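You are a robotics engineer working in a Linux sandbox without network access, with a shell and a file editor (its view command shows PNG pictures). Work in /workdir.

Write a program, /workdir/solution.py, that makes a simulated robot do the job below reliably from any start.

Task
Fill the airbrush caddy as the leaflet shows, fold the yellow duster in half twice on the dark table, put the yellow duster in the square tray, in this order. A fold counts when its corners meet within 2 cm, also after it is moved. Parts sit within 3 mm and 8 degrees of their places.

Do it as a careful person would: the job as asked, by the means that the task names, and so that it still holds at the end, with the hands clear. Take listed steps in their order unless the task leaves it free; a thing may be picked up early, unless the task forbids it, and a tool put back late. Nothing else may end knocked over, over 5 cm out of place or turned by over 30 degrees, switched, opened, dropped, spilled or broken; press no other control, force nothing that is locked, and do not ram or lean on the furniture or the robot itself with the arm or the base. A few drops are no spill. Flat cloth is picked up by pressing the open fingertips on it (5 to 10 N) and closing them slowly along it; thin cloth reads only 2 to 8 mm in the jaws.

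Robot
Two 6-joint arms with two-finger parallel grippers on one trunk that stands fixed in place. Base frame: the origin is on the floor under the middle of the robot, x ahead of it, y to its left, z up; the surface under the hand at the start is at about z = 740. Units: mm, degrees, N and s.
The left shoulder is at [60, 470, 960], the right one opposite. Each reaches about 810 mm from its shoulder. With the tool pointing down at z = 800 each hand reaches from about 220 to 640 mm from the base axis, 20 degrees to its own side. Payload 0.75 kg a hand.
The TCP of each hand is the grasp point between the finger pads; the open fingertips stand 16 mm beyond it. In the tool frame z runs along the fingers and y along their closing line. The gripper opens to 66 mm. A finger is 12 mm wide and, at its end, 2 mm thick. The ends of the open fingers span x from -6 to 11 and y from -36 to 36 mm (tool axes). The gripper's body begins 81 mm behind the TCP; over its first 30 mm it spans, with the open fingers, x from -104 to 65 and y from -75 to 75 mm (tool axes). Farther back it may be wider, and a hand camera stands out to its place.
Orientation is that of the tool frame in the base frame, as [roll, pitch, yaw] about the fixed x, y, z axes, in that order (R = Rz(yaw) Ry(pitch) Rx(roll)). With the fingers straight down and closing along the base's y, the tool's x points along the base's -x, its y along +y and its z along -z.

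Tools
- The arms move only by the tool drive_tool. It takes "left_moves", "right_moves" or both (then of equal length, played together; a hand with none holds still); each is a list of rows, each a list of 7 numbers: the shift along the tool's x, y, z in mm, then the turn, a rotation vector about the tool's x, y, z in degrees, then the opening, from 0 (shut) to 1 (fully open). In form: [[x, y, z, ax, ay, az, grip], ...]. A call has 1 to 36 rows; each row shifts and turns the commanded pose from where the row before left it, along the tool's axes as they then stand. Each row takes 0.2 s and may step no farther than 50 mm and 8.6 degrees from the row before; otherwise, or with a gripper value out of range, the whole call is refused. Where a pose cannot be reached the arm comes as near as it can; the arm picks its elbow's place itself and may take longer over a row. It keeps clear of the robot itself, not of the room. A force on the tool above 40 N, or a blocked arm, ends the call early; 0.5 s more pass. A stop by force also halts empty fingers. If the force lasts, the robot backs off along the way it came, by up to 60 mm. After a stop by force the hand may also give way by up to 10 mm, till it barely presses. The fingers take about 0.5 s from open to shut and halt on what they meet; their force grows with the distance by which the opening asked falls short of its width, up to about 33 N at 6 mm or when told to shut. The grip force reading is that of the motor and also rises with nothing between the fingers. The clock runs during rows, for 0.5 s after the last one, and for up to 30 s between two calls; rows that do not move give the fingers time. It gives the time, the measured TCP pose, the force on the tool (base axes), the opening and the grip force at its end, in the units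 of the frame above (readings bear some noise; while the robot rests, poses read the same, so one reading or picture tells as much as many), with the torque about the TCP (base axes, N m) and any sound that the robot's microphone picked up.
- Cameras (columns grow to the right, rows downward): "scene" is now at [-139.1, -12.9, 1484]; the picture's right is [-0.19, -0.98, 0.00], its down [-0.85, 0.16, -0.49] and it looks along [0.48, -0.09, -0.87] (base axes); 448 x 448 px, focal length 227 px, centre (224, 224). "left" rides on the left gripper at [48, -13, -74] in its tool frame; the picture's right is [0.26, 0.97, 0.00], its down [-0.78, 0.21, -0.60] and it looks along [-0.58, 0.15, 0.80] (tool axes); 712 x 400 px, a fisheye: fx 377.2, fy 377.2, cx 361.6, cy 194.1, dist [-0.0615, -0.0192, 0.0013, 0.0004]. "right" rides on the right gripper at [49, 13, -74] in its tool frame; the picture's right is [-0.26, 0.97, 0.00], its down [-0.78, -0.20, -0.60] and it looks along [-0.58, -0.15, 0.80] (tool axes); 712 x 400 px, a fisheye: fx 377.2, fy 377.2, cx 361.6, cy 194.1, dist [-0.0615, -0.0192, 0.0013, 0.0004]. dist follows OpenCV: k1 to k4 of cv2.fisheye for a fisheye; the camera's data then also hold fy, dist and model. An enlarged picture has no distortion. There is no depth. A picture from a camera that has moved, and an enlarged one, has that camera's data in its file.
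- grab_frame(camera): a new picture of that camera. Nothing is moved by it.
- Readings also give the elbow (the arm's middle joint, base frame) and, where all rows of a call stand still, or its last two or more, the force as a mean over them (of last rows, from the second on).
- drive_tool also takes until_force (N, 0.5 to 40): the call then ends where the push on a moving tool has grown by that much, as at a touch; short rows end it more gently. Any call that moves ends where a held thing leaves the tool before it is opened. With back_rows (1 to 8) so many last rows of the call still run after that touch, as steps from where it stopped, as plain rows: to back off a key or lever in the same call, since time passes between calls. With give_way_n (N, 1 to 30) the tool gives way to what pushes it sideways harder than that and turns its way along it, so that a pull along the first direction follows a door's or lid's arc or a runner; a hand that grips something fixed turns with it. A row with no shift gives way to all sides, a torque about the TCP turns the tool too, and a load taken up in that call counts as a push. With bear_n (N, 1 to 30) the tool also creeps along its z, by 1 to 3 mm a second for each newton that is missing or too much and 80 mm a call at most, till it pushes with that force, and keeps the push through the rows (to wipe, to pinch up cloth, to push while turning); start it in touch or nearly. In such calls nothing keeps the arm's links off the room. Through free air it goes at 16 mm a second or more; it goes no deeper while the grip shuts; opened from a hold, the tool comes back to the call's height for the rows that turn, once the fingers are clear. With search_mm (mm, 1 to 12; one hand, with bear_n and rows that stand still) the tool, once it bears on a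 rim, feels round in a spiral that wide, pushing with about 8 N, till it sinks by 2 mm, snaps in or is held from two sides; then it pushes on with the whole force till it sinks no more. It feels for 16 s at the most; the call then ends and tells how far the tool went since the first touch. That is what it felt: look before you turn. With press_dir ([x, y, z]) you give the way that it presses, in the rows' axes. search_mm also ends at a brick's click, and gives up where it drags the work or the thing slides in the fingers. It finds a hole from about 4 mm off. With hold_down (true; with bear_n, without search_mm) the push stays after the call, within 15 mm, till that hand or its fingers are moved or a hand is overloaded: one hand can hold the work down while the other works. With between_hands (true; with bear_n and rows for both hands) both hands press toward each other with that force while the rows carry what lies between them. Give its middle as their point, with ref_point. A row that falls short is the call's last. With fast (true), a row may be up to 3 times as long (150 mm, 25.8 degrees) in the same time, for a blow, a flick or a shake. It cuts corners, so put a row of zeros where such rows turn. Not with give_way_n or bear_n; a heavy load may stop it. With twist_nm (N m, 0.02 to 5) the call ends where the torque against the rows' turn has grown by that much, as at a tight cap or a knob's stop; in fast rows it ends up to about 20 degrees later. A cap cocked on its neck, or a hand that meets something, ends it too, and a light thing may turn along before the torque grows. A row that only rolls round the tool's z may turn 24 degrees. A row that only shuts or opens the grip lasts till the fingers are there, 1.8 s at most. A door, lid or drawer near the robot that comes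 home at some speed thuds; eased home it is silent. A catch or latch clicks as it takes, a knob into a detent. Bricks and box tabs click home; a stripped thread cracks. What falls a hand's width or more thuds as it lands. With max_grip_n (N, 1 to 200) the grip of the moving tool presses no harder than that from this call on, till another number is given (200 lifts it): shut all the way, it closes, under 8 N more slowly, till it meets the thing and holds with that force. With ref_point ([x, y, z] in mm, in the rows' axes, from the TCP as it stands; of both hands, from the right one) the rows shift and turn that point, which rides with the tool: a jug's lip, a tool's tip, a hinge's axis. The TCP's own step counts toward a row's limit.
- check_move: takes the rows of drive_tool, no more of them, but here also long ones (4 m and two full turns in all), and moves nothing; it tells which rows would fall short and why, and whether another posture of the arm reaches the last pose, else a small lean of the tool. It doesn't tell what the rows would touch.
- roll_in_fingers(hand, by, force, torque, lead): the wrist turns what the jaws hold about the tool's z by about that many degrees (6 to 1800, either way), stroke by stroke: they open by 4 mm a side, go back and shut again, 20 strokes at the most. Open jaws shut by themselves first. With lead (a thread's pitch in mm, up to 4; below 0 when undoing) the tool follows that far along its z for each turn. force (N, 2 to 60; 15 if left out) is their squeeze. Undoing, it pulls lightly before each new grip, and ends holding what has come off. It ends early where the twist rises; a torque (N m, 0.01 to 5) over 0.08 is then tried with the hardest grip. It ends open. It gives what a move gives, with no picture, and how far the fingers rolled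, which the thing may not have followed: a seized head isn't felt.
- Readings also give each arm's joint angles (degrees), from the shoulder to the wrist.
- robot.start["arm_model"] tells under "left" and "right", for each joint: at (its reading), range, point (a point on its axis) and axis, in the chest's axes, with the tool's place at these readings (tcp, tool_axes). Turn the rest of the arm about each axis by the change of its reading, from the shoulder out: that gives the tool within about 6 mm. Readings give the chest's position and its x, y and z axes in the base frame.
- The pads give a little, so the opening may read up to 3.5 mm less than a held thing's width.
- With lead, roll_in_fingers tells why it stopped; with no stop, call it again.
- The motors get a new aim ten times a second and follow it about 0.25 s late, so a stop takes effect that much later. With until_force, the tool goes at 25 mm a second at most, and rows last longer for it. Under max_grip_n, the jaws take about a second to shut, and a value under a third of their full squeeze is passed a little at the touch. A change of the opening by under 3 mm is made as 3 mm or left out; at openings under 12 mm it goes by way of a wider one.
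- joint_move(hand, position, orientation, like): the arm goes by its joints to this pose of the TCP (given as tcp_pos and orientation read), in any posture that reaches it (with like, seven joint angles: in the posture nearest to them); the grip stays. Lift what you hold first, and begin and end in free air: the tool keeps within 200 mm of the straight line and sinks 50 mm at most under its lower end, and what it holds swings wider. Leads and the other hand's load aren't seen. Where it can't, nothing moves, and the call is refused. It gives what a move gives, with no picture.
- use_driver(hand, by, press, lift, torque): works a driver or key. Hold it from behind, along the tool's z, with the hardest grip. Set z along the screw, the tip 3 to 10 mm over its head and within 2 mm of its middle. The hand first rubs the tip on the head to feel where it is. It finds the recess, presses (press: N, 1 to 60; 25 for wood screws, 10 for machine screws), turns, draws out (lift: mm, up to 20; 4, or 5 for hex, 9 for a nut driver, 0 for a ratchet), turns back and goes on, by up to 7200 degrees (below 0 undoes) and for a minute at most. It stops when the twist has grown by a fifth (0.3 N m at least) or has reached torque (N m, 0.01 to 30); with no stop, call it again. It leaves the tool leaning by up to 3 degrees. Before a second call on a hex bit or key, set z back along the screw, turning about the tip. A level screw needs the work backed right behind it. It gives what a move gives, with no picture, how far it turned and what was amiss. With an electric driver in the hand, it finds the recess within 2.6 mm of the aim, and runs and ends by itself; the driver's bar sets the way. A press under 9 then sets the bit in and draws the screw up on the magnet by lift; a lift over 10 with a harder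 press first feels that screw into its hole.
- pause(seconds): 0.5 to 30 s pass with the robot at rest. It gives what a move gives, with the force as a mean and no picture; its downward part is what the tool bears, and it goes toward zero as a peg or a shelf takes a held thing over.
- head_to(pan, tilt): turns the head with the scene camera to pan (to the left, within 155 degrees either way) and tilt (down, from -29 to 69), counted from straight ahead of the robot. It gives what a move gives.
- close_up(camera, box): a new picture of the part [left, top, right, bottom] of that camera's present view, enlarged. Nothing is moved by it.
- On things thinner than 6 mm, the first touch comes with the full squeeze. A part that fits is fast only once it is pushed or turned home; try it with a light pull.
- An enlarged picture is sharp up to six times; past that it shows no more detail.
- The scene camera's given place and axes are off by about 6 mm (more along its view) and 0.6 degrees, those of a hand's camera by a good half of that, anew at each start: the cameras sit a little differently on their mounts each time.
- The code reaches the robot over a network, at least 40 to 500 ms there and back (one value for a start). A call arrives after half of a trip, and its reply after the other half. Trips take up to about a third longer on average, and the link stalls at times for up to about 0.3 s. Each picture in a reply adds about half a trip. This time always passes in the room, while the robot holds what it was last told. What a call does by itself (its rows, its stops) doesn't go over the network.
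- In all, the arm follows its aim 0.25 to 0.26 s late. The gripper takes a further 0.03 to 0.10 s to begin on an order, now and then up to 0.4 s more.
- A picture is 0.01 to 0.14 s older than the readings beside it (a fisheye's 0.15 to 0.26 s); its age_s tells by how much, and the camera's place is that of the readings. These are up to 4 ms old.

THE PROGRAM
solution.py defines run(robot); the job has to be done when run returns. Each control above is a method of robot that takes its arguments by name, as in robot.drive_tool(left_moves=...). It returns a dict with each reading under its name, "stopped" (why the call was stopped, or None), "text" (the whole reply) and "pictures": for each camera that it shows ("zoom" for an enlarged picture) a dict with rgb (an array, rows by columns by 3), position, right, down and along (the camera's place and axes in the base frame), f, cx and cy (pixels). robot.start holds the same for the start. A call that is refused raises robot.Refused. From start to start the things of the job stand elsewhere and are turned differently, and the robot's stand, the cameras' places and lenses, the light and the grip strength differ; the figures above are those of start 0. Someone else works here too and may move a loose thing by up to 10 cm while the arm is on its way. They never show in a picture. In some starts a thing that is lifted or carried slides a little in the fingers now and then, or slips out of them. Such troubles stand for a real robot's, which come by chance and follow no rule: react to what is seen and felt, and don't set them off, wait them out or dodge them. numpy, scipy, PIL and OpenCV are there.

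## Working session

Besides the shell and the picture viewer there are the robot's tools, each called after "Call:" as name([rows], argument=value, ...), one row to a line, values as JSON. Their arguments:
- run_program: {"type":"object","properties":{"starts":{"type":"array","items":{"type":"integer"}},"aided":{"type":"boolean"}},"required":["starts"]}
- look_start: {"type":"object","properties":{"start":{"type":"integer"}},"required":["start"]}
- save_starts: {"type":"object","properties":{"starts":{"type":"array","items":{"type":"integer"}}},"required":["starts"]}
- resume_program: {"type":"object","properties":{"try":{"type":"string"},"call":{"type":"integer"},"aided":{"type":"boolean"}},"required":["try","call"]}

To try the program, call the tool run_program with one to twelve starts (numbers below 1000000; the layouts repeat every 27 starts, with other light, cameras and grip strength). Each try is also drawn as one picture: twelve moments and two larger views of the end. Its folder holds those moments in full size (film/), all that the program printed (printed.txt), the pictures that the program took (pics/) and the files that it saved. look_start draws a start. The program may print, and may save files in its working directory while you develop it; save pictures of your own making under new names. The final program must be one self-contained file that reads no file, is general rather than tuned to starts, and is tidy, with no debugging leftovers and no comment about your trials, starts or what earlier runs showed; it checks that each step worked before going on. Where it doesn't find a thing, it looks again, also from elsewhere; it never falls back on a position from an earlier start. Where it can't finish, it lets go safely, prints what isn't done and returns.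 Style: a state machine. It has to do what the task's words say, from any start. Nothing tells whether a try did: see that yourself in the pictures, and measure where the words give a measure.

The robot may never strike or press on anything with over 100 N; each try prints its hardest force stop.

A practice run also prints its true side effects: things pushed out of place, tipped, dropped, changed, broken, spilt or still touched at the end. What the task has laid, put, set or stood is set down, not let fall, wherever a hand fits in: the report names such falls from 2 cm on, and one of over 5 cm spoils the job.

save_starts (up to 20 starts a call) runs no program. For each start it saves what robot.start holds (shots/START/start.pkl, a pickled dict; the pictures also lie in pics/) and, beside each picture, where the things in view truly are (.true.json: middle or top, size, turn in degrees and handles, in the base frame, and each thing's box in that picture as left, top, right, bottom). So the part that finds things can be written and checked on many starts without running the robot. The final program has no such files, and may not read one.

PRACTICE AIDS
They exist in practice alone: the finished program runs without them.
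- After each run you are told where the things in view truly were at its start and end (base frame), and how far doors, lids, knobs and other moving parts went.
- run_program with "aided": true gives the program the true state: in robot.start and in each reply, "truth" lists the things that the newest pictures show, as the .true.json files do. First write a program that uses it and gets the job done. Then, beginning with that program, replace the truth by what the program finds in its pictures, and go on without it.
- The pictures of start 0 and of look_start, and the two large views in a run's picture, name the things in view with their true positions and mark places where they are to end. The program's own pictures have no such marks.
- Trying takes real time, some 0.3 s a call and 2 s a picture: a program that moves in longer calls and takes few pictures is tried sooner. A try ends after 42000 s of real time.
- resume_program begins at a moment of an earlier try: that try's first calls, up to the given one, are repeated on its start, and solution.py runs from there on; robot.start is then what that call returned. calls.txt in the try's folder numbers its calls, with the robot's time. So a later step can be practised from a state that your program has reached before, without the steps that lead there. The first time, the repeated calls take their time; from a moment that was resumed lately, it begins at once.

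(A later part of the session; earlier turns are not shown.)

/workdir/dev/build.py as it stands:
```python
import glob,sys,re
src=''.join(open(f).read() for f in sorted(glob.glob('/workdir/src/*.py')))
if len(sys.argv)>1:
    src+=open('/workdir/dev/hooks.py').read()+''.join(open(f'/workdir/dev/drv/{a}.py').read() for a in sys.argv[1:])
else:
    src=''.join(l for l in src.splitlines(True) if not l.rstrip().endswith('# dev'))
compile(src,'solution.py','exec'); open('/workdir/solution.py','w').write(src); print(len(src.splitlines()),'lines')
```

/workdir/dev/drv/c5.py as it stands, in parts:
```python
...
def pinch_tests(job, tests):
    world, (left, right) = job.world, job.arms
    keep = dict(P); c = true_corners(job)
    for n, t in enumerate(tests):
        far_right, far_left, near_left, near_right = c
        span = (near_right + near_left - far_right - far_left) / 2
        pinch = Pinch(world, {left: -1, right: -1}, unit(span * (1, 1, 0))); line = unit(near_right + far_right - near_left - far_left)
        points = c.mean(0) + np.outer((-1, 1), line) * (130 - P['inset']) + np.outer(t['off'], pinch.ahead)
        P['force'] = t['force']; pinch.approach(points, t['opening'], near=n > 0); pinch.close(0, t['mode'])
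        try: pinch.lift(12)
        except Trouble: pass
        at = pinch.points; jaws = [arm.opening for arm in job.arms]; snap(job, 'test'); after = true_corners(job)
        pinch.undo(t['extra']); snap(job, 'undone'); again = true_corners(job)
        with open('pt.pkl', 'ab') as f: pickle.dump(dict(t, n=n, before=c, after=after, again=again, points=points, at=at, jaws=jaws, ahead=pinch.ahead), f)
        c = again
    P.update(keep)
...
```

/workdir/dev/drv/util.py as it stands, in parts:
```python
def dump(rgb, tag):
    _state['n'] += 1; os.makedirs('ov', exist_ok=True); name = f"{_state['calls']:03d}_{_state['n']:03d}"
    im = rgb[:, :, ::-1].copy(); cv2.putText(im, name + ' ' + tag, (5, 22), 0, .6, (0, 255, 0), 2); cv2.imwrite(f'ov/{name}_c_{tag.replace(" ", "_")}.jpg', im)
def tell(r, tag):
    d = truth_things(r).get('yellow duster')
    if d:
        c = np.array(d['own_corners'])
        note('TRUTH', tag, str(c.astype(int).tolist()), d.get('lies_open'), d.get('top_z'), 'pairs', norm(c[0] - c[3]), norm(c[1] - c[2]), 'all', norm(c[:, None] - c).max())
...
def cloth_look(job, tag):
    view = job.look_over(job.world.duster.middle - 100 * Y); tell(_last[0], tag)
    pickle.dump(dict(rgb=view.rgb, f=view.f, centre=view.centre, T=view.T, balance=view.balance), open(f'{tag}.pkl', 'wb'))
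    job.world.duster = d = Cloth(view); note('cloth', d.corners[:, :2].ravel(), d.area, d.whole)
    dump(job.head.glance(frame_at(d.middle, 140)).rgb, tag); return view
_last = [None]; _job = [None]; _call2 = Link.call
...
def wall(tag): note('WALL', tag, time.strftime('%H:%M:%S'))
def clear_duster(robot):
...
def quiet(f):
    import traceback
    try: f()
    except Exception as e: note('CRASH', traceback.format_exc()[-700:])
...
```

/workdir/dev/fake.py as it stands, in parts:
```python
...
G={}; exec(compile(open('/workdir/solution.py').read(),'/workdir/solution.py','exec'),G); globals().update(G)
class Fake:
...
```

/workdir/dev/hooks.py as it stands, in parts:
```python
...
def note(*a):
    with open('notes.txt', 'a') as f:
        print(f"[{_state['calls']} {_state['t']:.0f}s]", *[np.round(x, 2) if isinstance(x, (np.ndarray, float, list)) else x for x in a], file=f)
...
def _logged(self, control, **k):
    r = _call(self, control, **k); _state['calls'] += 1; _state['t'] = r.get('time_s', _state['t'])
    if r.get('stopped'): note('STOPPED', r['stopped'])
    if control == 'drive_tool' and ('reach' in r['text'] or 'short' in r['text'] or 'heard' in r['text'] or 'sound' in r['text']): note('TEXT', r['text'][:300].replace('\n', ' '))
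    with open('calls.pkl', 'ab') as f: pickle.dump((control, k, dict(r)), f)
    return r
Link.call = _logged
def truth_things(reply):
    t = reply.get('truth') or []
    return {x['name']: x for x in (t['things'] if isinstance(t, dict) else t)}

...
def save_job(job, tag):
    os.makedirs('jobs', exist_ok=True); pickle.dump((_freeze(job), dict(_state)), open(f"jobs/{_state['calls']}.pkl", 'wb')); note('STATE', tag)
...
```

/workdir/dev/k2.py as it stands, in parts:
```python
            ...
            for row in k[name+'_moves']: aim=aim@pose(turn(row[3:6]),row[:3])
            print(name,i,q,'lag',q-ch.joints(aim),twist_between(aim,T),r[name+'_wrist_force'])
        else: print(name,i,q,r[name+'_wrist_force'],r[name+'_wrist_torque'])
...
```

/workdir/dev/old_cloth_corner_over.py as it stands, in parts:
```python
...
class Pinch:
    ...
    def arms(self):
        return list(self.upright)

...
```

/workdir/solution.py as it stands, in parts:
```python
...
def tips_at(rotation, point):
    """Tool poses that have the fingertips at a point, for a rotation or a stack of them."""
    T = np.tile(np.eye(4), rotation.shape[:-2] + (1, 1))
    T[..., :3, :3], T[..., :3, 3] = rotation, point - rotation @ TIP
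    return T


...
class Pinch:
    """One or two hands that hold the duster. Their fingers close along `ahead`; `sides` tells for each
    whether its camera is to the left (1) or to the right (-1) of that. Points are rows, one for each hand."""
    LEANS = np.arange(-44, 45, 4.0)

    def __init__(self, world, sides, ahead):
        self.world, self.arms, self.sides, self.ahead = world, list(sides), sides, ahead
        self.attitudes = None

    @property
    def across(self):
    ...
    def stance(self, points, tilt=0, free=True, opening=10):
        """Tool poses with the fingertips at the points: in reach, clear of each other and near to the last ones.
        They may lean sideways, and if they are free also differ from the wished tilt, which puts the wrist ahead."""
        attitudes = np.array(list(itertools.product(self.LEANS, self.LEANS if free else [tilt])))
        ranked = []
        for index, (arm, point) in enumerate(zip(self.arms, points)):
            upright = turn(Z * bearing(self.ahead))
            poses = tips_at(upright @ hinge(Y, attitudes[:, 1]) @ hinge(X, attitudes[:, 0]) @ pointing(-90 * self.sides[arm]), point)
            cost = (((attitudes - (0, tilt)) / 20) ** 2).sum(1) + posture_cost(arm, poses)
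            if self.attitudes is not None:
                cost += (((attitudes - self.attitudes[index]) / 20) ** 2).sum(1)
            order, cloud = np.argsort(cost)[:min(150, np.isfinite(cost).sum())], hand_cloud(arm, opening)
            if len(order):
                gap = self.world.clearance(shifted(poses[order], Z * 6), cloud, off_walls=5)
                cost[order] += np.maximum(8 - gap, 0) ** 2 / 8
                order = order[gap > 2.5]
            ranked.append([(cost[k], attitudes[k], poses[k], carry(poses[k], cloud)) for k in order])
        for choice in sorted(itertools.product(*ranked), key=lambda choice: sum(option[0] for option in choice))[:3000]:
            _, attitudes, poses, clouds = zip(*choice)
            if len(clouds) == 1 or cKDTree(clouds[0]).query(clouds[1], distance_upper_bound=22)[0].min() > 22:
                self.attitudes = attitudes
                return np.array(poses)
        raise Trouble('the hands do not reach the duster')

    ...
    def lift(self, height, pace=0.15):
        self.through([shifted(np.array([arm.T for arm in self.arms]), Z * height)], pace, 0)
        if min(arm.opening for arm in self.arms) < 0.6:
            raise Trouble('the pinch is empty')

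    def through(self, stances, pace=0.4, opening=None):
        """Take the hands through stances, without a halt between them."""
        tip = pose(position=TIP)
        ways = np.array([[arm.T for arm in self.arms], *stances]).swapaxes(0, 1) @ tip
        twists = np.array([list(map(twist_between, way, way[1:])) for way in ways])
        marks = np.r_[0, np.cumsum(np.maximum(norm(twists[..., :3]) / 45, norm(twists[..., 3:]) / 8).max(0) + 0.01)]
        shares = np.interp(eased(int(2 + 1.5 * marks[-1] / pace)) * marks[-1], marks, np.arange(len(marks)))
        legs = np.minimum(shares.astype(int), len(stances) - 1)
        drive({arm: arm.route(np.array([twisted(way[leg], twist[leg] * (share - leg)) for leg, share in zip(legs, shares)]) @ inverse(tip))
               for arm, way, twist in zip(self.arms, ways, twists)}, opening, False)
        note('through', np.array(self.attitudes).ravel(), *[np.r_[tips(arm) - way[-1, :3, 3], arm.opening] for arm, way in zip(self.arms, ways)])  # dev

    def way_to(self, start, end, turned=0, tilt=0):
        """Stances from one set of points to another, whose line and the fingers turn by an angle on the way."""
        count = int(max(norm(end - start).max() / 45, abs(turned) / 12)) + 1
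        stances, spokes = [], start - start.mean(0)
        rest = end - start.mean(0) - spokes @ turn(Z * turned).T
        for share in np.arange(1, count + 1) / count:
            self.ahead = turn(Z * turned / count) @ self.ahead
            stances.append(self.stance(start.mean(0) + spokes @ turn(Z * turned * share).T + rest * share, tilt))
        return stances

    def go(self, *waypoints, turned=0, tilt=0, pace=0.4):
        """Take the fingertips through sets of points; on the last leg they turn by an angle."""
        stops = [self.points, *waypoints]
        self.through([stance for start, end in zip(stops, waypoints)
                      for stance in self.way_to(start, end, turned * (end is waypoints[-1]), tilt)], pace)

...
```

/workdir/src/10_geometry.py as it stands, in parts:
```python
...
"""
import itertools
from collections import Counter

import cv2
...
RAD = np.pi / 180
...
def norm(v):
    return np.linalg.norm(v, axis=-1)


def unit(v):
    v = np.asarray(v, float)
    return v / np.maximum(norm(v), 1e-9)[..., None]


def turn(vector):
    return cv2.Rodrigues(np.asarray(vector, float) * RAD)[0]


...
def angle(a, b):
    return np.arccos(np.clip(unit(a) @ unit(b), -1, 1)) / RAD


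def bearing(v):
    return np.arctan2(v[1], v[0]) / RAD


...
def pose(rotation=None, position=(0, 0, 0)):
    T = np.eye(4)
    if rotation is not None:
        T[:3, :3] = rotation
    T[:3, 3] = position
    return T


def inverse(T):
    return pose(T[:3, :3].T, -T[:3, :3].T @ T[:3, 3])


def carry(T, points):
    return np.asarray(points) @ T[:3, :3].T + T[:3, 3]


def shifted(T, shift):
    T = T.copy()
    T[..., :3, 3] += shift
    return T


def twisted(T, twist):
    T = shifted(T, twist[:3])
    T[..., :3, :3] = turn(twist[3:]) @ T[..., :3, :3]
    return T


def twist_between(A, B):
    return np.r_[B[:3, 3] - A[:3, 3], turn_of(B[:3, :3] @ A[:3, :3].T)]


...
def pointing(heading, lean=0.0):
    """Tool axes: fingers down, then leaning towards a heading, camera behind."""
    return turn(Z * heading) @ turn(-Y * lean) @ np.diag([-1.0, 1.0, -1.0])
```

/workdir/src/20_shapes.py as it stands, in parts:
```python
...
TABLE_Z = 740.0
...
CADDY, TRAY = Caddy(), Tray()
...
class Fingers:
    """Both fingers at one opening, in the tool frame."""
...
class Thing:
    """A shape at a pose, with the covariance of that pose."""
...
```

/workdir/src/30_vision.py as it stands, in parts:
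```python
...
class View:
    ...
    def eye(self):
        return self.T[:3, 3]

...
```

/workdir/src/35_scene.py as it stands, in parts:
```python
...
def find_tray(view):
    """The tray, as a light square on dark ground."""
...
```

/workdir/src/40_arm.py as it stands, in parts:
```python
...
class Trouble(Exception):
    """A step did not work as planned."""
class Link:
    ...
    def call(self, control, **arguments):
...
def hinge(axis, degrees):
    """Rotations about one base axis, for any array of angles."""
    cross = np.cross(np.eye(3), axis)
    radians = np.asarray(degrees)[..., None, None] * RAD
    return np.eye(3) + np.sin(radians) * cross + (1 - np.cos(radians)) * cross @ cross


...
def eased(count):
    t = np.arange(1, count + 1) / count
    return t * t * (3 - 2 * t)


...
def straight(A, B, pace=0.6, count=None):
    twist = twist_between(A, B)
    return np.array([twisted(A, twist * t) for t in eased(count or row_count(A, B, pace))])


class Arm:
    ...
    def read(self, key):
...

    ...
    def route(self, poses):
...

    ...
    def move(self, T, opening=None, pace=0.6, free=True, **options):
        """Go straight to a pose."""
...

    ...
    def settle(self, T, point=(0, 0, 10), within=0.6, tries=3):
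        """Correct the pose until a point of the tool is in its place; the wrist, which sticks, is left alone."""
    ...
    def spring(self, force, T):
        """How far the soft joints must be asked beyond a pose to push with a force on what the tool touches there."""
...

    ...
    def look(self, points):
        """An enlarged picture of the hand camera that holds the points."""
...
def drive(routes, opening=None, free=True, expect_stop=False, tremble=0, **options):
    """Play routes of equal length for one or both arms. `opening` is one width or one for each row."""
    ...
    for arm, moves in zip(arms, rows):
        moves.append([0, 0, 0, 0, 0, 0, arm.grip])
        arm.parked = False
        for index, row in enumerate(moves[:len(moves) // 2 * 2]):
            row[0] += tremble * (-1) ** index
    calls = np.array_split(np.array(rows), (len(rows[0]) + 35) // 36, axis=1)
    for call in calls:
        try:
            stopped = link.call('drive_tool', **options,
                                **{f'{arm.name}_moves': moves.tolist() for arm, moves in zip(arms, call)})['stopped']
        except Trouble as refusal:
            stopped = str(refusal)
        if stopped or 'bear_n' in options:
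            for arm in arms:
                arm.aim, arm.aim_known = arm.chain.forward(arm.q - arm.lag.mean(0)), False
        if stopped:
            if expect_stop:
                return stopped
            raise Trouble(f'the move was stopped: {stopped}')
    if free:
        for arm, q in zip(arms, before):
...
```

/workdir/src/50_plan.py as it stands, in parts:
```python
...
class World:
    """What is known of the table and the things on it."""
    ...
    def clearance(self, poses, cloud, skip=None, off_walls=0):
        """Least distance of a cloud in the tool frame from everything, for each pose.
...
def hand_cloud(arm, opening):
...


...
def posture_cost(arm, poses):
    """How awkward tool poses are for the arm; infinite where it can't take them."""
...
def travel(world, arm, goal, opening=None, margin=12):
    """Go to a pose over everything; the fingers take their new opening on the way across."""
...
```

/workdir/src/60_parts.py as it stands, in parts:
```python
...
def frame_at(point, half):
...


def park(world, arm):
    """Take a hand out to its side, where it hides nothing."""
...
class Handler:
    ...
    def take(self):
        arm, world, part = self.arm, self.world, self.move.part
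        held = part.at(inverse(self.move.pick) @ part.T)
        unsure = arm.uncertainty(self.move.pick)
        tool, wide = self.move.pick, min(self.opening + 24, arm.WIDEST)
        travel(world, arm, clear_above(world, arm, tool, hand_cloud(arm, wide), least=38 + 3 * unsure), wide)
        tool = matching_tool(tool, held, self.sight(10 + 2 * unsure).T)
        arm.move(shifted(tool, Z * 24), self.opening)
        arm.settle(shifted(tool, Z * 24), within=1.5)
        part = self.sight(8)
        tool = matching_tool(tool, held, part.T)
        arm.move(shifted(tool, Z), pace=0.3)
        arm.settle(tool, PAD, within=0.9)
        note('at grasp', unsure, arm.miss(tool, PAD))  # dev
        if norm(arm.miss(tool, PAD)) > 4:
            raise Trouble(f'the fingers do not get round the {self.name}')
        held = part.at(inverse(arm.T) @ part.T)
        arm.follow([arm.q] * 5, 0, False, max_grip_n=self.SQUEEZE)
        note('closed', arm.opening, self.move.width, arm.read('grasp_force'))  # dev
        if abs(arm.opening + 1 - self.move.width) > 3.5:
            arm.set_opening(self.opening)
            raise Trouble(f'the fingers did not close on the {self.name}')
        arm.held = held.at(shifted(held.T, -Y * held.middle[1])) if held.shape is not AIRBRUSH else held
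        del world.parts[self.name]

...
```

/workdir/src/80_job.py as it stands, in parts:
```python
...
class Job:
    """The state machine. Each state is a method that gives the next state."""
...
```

```bash
cd /workdir; cp src/70_cloth.py dev/old_cloth_drape.py
python - <<'E'
import re
p='src/40_arm.py'; s=open(p).read()
old=s[s.index("        try:\n            stopped = link.call('drive_tool'"):s.index("        if stopped or 'bear_n' in options:")]
new='''        try:
            reply = link.call('drive_tool', **options, **{f'{arm.name}_moves': moves.tolist() for arm, moves in zip(arms, call)})
            short = max(map(float, re.findall(r'short by ([\\d.]+) mm', reply['text'])), default=0)
            stopped = reply['stopped'] or (short > 4 and 'a pose was not reached')
        except Trouble as refusal:
            stopped = str(refusal)
'''
s=s.replace(old,new); open(p,'w').write(s)
p='src/10_geometry.py'; s=open(p).read(); s=s.replace("import itertools\n","import itertools\nimport re\n"); open(p,'w').write(s)
p='dev/hooks.py'; s=open(p).read()
s=s.replace("""    if control == 'drive_tool' and ('reach' in r['text'] or 'short' in r['text'] or 'heard' in r['text'] or 'sound' in r['text']): note('TEXT', r['text'][:300].replace('\\n', ' '))
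""","""    if control == 'drive_tool': [note('TEXT', l[:200]) for l in r['text'].split('\\n') if any(w in l for w in ('reach', 'heard', 'sound'))]
"""); open(p,'w').write(s)
E
cat > src/70_cloth.py <<'E'


# ------------------------------------------------------ handling the duster

TIP = np.array([3.5, 0, Fingers.TIP])       # the middle of the fingertips
P = dict(force=2, gap=5, opening=40, tilt=8, last_tilt=8, share=1, snap=0, stroke=15, release=14)  # dev


def tips_at(rotation, point):
    """Tool poses that have the fingertips at a point, for a rotation or a stack of them."""
    T = np.tile(np.eye(4), rotation.shape[:-2] + (1, 1))
    T[..., :3, :3], T[..., :3, 3] = rotation, point - rotation @ TIP
    return T


def tips(arm):
    return carry(arm.T, TIP)


class Pinch:
    """One or two hands that hold the duster. Their fingers close along `ahead`; `sides` tells for each
    whether its camera is to the left (1) or to the right (-1) of that. Points are rows, one for each hand."""
    LEANS = np.arange(-48, 49, 4.0)

    def __init__(self, world, sides, ahead):
        self.world, self.arms, self.sides, self.ahead = world, list(sides), sides, ahead
        self.attitudes, self.leans = None, None

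    @property
    def across(self):
        return np.cross(Z, self.ahead)

    @property
    def points(self):
        return np.array([tips(arm) for arm in self.arms])

    def reverse(self):
        """Call the opposite direction ahead."""
        self.ahead, self.attitudes = -self.ahead, -np.array(self.attitudes)
        self.sides, self.leans = {arm: -side for arm, side in self.sides.items()}, -self.leans

    def stance(self, points, tilt=0, free=True, opening=10):
        """Tool poses with the fingertips at the points: in reach, clear of each other and near to the last ones.
        They may lean sideways, and if they are free also differ from the wished tilt, which puts the wrist ahead."""
        attitudes = np.array(list(itertools.product(self.LEANS, self.LEANS if free else [tilt])))
        ranked = []
        for index, (arm, point) in enumerate(zip(self.arms, points)):
            upright = turn(Z * bearing(self.ahead))
            poses = tips_at(upright @ hinge(Y, attitudes[:, 1]) @ hinge(X, attitudes[:, 0]) @ pointing(-90 * self.sides[arm]), point)
            cost = (((attitudes - (self.leans[index], tilt)) / (6, 20)) ** 2).sum(1) + posture_cost(arm, poses)
            if self.attitudes is not None:
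                cost += (((attitudes - self.attitudes[index]) / 30) ** 2).sum(1)
            order, cloud = np.argsort(cost)[:min(150, np.isfinite(cost).sum())], hand_cloud(arm, opening)
            if len(order):
                gap = self.world.clearance(shifted(poses[order], Z * 6), cloud, off_walls=5)
                cost[order] += np.maximum(8 - gap, 0) ** 2 / 8
                order = order[gap > 2.5]
            ranked.append([(cost[k], attitudes[k], poses[k], carry(poses[k], cloud)) for k in order])
        for choice in sorted(itertools.product(*ranked), key=lambda choice: sum(option[0] for option in choice))[:3000]:
            _, attitudes, poses, clouds = zip(*choice)
            if len(clouds) == 1 or cKDTree(clouds[0]).query(clouds[1], distance_upper_bound=22)[0].min() > 22:
                self.attitudes = attitudes
                return np.array(poses)
        raise Trouble('the hands do not reach the duster')

    def standing(self, rotation, point, opening):
        """The tool pose whose fingertip ahead stands on the table, with its inner edge at a point."""
        side = np.sign(rotation[:, 1] @ self.ahead)
        T = tips_at(rotation, point - rotation[:, 1] * side * opening / 2)
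        sole = carry(T, [(x, side * (opening / 2 + y), Fingers.TIP) for x in (-2, 9) for y in (0, 2)])
        return shifted(T, Z * (TABLE_Z - sole[:, 2].min()))

    def approach(self, edges, near=False):
        """Bring the open fingers over points of the duster's edge, the one ahead just outside of it."""
        opening, tilt = P['opening'], P['tilt']
        self.starts = edges * (1, 1, 0) + Z * TABLE_Z + self.ahead * P['gap']
        middles = self.starts + (Z * np.sin(tilt * RAD) - self.ahead * np.cos(tilt * RAD)) * opening / 2 + 2 * Z
        for arm, T, start in zip(self.arms, self.stance(middles, tilt, False, opening), self.starts):
            over = shifted(self.standing(T[:3, :3], start, opening), Z * 8)
            if near:
                arm.move(shifted(over, Z * 20), opening, 0.4)
            else:
                travel(self.world, arm, shifted(over, Z * 25), opening)
            arm.move(shifted(over, Z), pace=0.3)
            arm.settle(over, TIP, 1.0, 2)
            note('approach', arm.name, carry(over, TIP), tips(arm), np.array(self.attitudes))  # dev

    def pressing(self, arm, poses):
        return arm.route(np.array(poses)) + arm.spring(-Z * P['force'], poses[-1])

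    def scoop(self):
        """Press the fingertips down and close them slowly, so that the duster's edge rises between them."""
        opening = P['opening']
        widths = np.r_[np.linspace(opening, P['snap'], int((opening - P['snap']) / 3.3) + 1), 0, 0]
        way = (opening - np.maximum(widths, 3)) * P['share']
        tilts = np.interp(widths, (14, opening), (P['last_tilt'] - P['tilt'], 0))
        poses = {arm: [self.standing(turn(self.across * tilt) @ arm.T[:3, :3], start - self.ahead * gone, width)
                       for width, gone, tilt in zip(widths, way, tilts)] for arm, start in zip(self.arms, self.starts)}
        row = 0
        for _ in range(3):
            drive({arm: np.vstack([arm.route(straight(arm.T, poses[arm][row], count=3)), self.pressing(arm, poses[arm][row:row + 1])])
                   for arm in self.arms}, free=False, max_grip_n=200)
            note('press', *[np.r_[tips(arm) - carry(poses[arm][row], TIP), arm.read('wrist_force')] for arm in self.arms])  # dev
            if not drive({arm: self.pressing(arm, poses[arm][row + 1:]) for arm in self.arms}, widths[row + 1:], False, True):
                break
            row = min(np.argmax(widths < min(arm.opening for arm in self.arms) + 1), len(widths) - 2)
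        note('closed', *[np.r_[tips(arm) - carry(poses[arm][-1], TIP), arm.read('wrist_force'), arm.opening, arm.read('grasp_force')] for arm in self.arms])  # dev

    def lift(self, height, pace=0.15):
        self.through([shifted(np.array([arm.T for arm in self.arms]), Z * height)], pace, 0)
        if min(arm.opening for arm in self.arms) < 0.4:
            raise Trouble('the pinch is empty')

    def through(self, stances, pace=0.4, opening=None):
        """Take the hands through stances, without a halt between them."""
        tip = pose(position=TIP)
        ways = np.array([[arm.T for arm in self.arms], *stances]).swapaxes(0, 1) @ tip
        twists = np.array([list(map(twist_between, way, way[1:])) for way in ways])
        marks = np.r_[0, np.cumsum(np.maximum(norm(twists[..., :3]) / 45, norm(twists[..., 3:]) / 8).max(0) + 0.01)]
        shares = np.interp(eased(int(2 + 1.5 * marks[-1] / pace)) * marks[-1], marks, np.arange(len(marks)))
        legs = np.minimum(shares.astype(int), len(stances) - 1)
        drive({arm: arm.route(np.array([twisted(way[leg], twist[leg] * (share - leg)) for leg, share in zip(legs, shares)]) @ inverse(tip))
               for arm, way, twist in zip(self.arms, ways, twists)}, opening, False)
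        note('through', np.array(self.attitudes).ravel(), *[np.r_[tips(arm) - way[-1, :3, 3], arm.opening] for arm, way in zip(self.arms, ways)])  # dev

    def way_to(self, start, end, turned=0, tilt=0):
        """Stances from one set of points to another, whose line and the fingers turn by an angle on the way."""
        count = int(max(norm(end - start).max() / 45, abs(turned) / 12)) + 1
        stances, spokes = [], start - start.mean(0)
        rest = end - start.mean(0) - spokes @ turn(Z * turned).T
        for share in np.arange(1, count + 1) / count:
            self.ahead = turn(Z * turned / count) @ self.ahead
            stances.append(self.stance(start.mean(0) + spokes @ turn(Z * turned * share).T + rest * share, tilt))
        return stances

    def go(self, *waypoints, turned=0, tilt=0, pace=0.4):
        """Take the fingertips through sets of points; on the last leg they turn by an angle."""
        stops = [self.points, *waypoints]
        self.through([stance for start, end in zip(stops, waypoints)
                      for stance in self.way_to(start, end, turned * (end is waypoints[-1]), tilt)], pace)

    def let_go(self):
        """Open the fingers a little and draw them off, up and ahead."""
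        drive({arm: [arm.q] for arm in self.arms}, P['release'], False)
        now = np.array([arm.T for arm in self.arms])
        self.through([shifted(now, self.ahead * P['stroke'] + Z * up) for up in (14, 45)], 0.3)
E
cat > dev/drv/c6.py <<'E'

def true_corners(job):
    return np.array(truth_things(_last[0])['yellow duster']['own_corners'], float) + job.offset
def body_map(job, g):
    arm = job.arms[0]
    for n in range(14):
        y, z = g.choice([-60, 0, 100, 200]), g.choice([748, 748, 870, 1000]); yaw, tilt = g.choice([0, 90, 180, 270]), g.choice([0, 15, 30, 45])
        T = tips_at(turn(-Y * tilt) @ turn(-X * 20) @ pointing(yaw), np.array([400., y, z])); A = arm.aim; tw = twist_between(A, T)
        rows = [[*(tw[:3] @ A[:3, :3]), *(tw[3:] @ A[:3, :3]), 1]] + [[*(-X * 8 @ T[:3, :3]), 0, 0, 0, 1]] * 28
        try: text = job.link.robot.check_move(left_moves=rows)['text']
        except Exception as e: text = str(e)
        with open('body.pkl', 'ab') as f: pickle.dump((T, y, z, yaw, tilt, text), f)
def grab(job, t, ahead, groups, near, tag):
    left, right = job.arms; c = true_corners(job); P.update(t); s = int(np.sign(ahead[0]))
    pinch = Pinch(job.world, {left: s, right: -s}, ahead); pinch.leans = -s * np.array([1, -1]) * t['lean']
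    out = np.array([pinch.across * s, -pinch.across * s])
    edges = np.array([ahead * (c[k] @ ahead).max() + o * ((c[k] @ o).min() - i) for k, o, i in zip(groups, out, t['inset'])])
    pinch.approach(edges, near); pinch.scoop(); closed = pinch.points
    try: pinch.lift(22)
    except Trouble: pass
    for arm in job.arms: dump(arm.look(frame_at(tips(arm), 24)).rgb, f"{tag} {t['opening']} t{t['tilt']} s{t['share']}")
    snap(job, 'held')
    return pinch, dict(t, tag=tag, groups=groups, ahead=ahead, out=out, edges=edges, before=c, closed=closed, at=pinch.points, T=[a.T for a in job.arms], jaws=[a.opening for a in job.arms],
                       held=true_corners(job), attitudes=pinch.attitudes)
def drop(job, pinch, r, ends):
    pinch.go(ends, tilt=r['rtilt'], pace=.3); r.update(let=pinch.points, let_attitudes=pinch.attitudes, let_ahead=pinch.ahead); pinch.let_go(); snap(job, 'let go'); r['after'] = true_corners(job)
    with open('et.pkl', 'ab') as f: pickle.dump(r, f)
def trial(g, most):
    tilt = int(min(g.choice([0, 6, 12, 12, 20, 30]), most))
    return dict(opening=int(g.choice([24, 32, 44, 56])), tilt=tilt, last_tilt=int(g.choice([tilt, tilt, min(tilt, 4)])), share=float(g.choice([1, 1, 1.4, .5, 0 if tilt < 7 else 1])), force=float(g.choice([1, 2, 3.5])),
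                snap=int(g.choice([0, 13])), lean=g.choice([8, 20, 36], 2), inset=g.choice([12, 20], 2), gap=5, rtilt=int(g.choice([-25, 0, 20])), stroke=int(g.choice([0, 12, 20])), release=int(g.choice([12, 20])))
def run(robot):
    g = np.random.default_rng(int(os.getcwd().split('start')[-1]))
    def sequence():
        job = clear_duster(robot); world = job.world; _job[0] = job; wall('cloth')
        world.tray = find_tray(cloth_look(job, 'flat')); save_job(job, 'flat'); quiet(lambda: body_map(job, g))
        job.offset = (world.duster.corners.mean(0) - np.mean(truth_things(_last[0])['yellow duster']['own_corners'], 0)) * (1, 1, 0)
        c0 = true_corners(job); ahead = unit((c0[2] + c0[3] - c0[0] - c0[1]) * (1, 1, 0)); centre = c0.mean(0); most = 12 if centre[0] < 450 else 30
        for n in range(9):
            t = trial(g, most) if n < 6 else dict(trial(g, 8), opening=[44, 36, 50][n - 6], tilt=8, last_tilt=8, share=1, force=2, inset=np.array([18, 18]), lean=np.array([28, 12]))
            pinch, r = grab(job, t, ahead, [[2], [3]], n > 0, 'one')
            if n >= 6 and min(r['jaws']) > .4 and min(r['held'][2:, 2]) > 748: break
            t['rtilt'] = r['rtilt'] = min(t['rtilt'], most - 8)
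            ends = c0[[2, 3]] - r['out'] * t['inset'][:, None] - ahead * 12; ends[:, 2] = TABLE_Z + 6
            drop(job, pinch, r, ends)
        wall('tested'); pinch.reverse(); top = pinch.points; top[:, 0] = max(centre[0] - 170, 302); top[:, 2] = TABLE_Z + 120
        pinch.go(top); snap(job, 'risen'); c = true_corners(job)
        ends = c[[1, 0]] - r['out'] * 18 - pinch.ahead * 12; ends[:, 2] = TABLE_Z + 6; r.update(tag='fold', rtilt=int(g.choice([0, 20])), risen=c); P.update(stroke=15)
        pinch.go(ends - pinch.ahead * 60 + Z * 42, tilt=r['rtilt']); drop(job, pinch, r, ends); tell(_last[0], 'half'); wall('half'); c0 = true_corners(job)
        for n in range(5):
            t = trial(g, 30 if centre[0] < 500 else 12); t['lean'] = np.array([36, g.choice([8, 20, 36])])
            pinch, r = grab(job, t, -ahead, [[1, 2], [0, 3]], True, 'two')
            ends = c0[[1, 0]] - r['out'] * t['inset'][:, None] + ahead * 12; ends[:, 2] = TABLE_Z + 6
            drop(job, pinch, r, ends)
        wall('end')
    quiet(sequence)
E
cat > dev/dry6.py <<'E'
from fake import *
def fake_cloth(c,sx,sy):
    d=object.__new__(Cloth); k=np.array([(-1,-1,0),(1,-1,0),(1,1,0),(-1,1,0)])*(sx/2,sy/2,0)@turn(Z*-1.3).T+(*c,741); d.corners=k; d.middle=k.mean(0); d.area=sx*sy; d.whole=True
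    d.outline=np.vstack([np.linspace(k[i],k[(i+1)%4],200) for i in range(4)]); d.heading=-1.3; return d
S={}
def snap_(job,tag,*a):
    if tag=='risen': S['c'][:2,0]=tips(job.arms[0])[0]+165; S['fold']=1
    if tag=='let go' and S.get('fold'): S['c'][2:]=S['c'][[1,0]]
    if tag=='held': S['c'][2:,2]=760
G['snap']=snap_; G['handsnap']=G['dump']=G['tell']=G['save_job']=lambda *a,**k:None
G['true_corners']=lambda job:S['c'].copy(); G['truth_things']=lambda r:{'yellow duster':{'own_corners':S['c']}}
G['cloth_look']=lambda j,t:None; G['find_tray']=lambda v:S['tray']; G['quiet']=lambda f:f(); Fake.check_move=lambda s,**k:{'text':''}
for n,c in [(39,(422,-24)),(66,(422,-24)),(36,(472,-24)),(63,(472,-24)),(53,(534,-97)),(80,(534,-97))]:
    os.makedirs(f'/tmp/fake/start{n}',exist_ok=True); os.chdir(f'/tmp/fake/start{n}'); open('notes.txt','w'); t0=time.time(); S.clear()
    f=Fake('005_start6'); f.width=2; job=Job(f); job.world=w=World(pose(None,(c[0]+130,c[1]+314,750))); S['tray']=Thing('tray',TRAY,pose(None,(c[0],c[1]-271,740)))
    for a in job.arms: park(None,a)
    w.duster=fake_cloth(c,263,260); S['c']=np.roll(w.duster.corners,-1,0); G['clear_duster']=lambda r:job
    try: G['run'](f); print(n,'ok',round(f.t),round(time.time()-t0))
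    except Trouble as t:
        import traceback; print(n,t,round(f.t),[x.name+str(x.lineno) for x in traceback.extract_tb(t.__traceback__)], P)
E
python dev/build.py util c6; cd dev; python dry6.py
```

```text
2408 lines
39 ok 310 4
66 the hands do not reach the duster 258 ['<module>18', 'run2408', '<lambda>12', 'sequence2404', 'grab2370', 'approach2014', 'stance2000'] {'force': 1.0, 'gap': 5, 'opening': 44, 'tilt': 20, 'last_tilt': 20, 'share': 1.4, 'snap': 13, 'stroke': 12, 'release': 20, 'lean': array([36, 36]), 'inset': array([20, 12]), 'rtilt': -25}
36 ok 306 4
63 a pose is out of reach 58 ['<module>18', 'run2408', '<lambda>12', 'sequence2393', 'grab2370', 'approach2017', 'move1291', 'route1259'] {'force': 2.0, 'gap': 5, 'opening': 32, 'tilt': 20, 'last_tilt': 4, 'share': 1.0, 'snap': 13, 'stroke': 0, 'release': 12, 'lean': array([20, 36]), 'inset': array([12, 12]), 'rtilt': 20}
53 a pose is out of reach 228 ['<module>18', 'run2408', '<lambda>12', 'sequence2404', 'grab2370', 'scoop2040', 'pressing2025', 'route1259'] {'force': 2.0, 'gap': 5, 'opening': 56, 'tilt': 6, 'last_tilt': 6, 'share': 0.0, 'snap': 0, 'stroke': 0, 'release': 12, 'lean': array([36,  8]), 'inset': array([12, 12]), 'rtilt': -25}
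80 the hands do not reach the duster 286 ['<module>18', 'run2408', '<lambda>12', 'sequence2404', 'grab2370', 'approach2014', 'stance2000'] {'force': 1.0, 'gap': 5, 'opening': 32, 'tilt': 12, 'last_tilt': 12, 'share': 0.5, 'snap': 0, 'stroke': 12, 'release': 12, 'lean': array([36, 20]), 'inset': array([20, 12]), 'rtilt': 0}
```

```bash
cd /workdir; ls; ls src dev dev/drv runs | head -150; wc -l src/*.py
```

```text
dev
pics
runs
shots
solution.py
src
start0
dev:
a.png
an1.py
an2.py
an3.py
an4.py
an5.py
b.png
ba.pkl
ba.py
base.py
build.py
cache
colours.pkl
cs.py
data.py
drv
dry6.py
dry_cloth.py
e1.py
e2.py
e3.py
e4.py
fake.py
fing.py
fing2.py
fing3.py
g1.py
g2.py
g3.py
hooks.py
jl.py
jl2.py
jl3.py
k1.py
k2.py
kin.py
lib.py
m0.png
m1.png
m2.png
mont.py
mos.py
old_cloth_corner_over.py
old_cloth_drape.py
onduster.py
ov.py
partviews.pkl
prof.py
prof2.py
prof3.py
pt.py
sum.py
t1.py
t2.py
t3.py
t4.py
t5.py
t6.py

dev/drv:
aided1.py
c1.py
c2.py
c3.py
c4.py
c5.py
c6.py
none.py
steps.py
util.py

runs:
003_start0
004_start0
005_start17
005_start22
005_start6
005_start8
006_start12
006_start13
006_start18
007_start25
008_start12
008_start16
008_start18
009_start12
010_start12
010_start22
011_start12
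012_start12
013_start12
014_start12
015_start120
015_start147
015_start174
015_start39
015_start66
015_start93
016_start120
016_start147
016_start174
016_start201
016_start228
016_start255
016_start39
016_start66
016_start93
017_start120
017_start147
017_start174
017_start201
017_start228
017_start255
017_start282
017_start309
017_start336
017_start39
017_start66
017_start93

src:
10_geometry.py
20_shapes.py
30_vision.py
35_scene.py
40_arm.py
50_plan.py
60_parts.py
70_cloth.py
80_job.py
   115 src/10_geometry.py
   300 src/20_shapes.py
   340 src/30_vision.py
   317 src/35_scene.py
   352 src/40_arm.py
   288 src/50_plan.py
   224 src/60_parts.py
   146 src/70_cloth.py
   156 src/80_job.py
  2238 total
```

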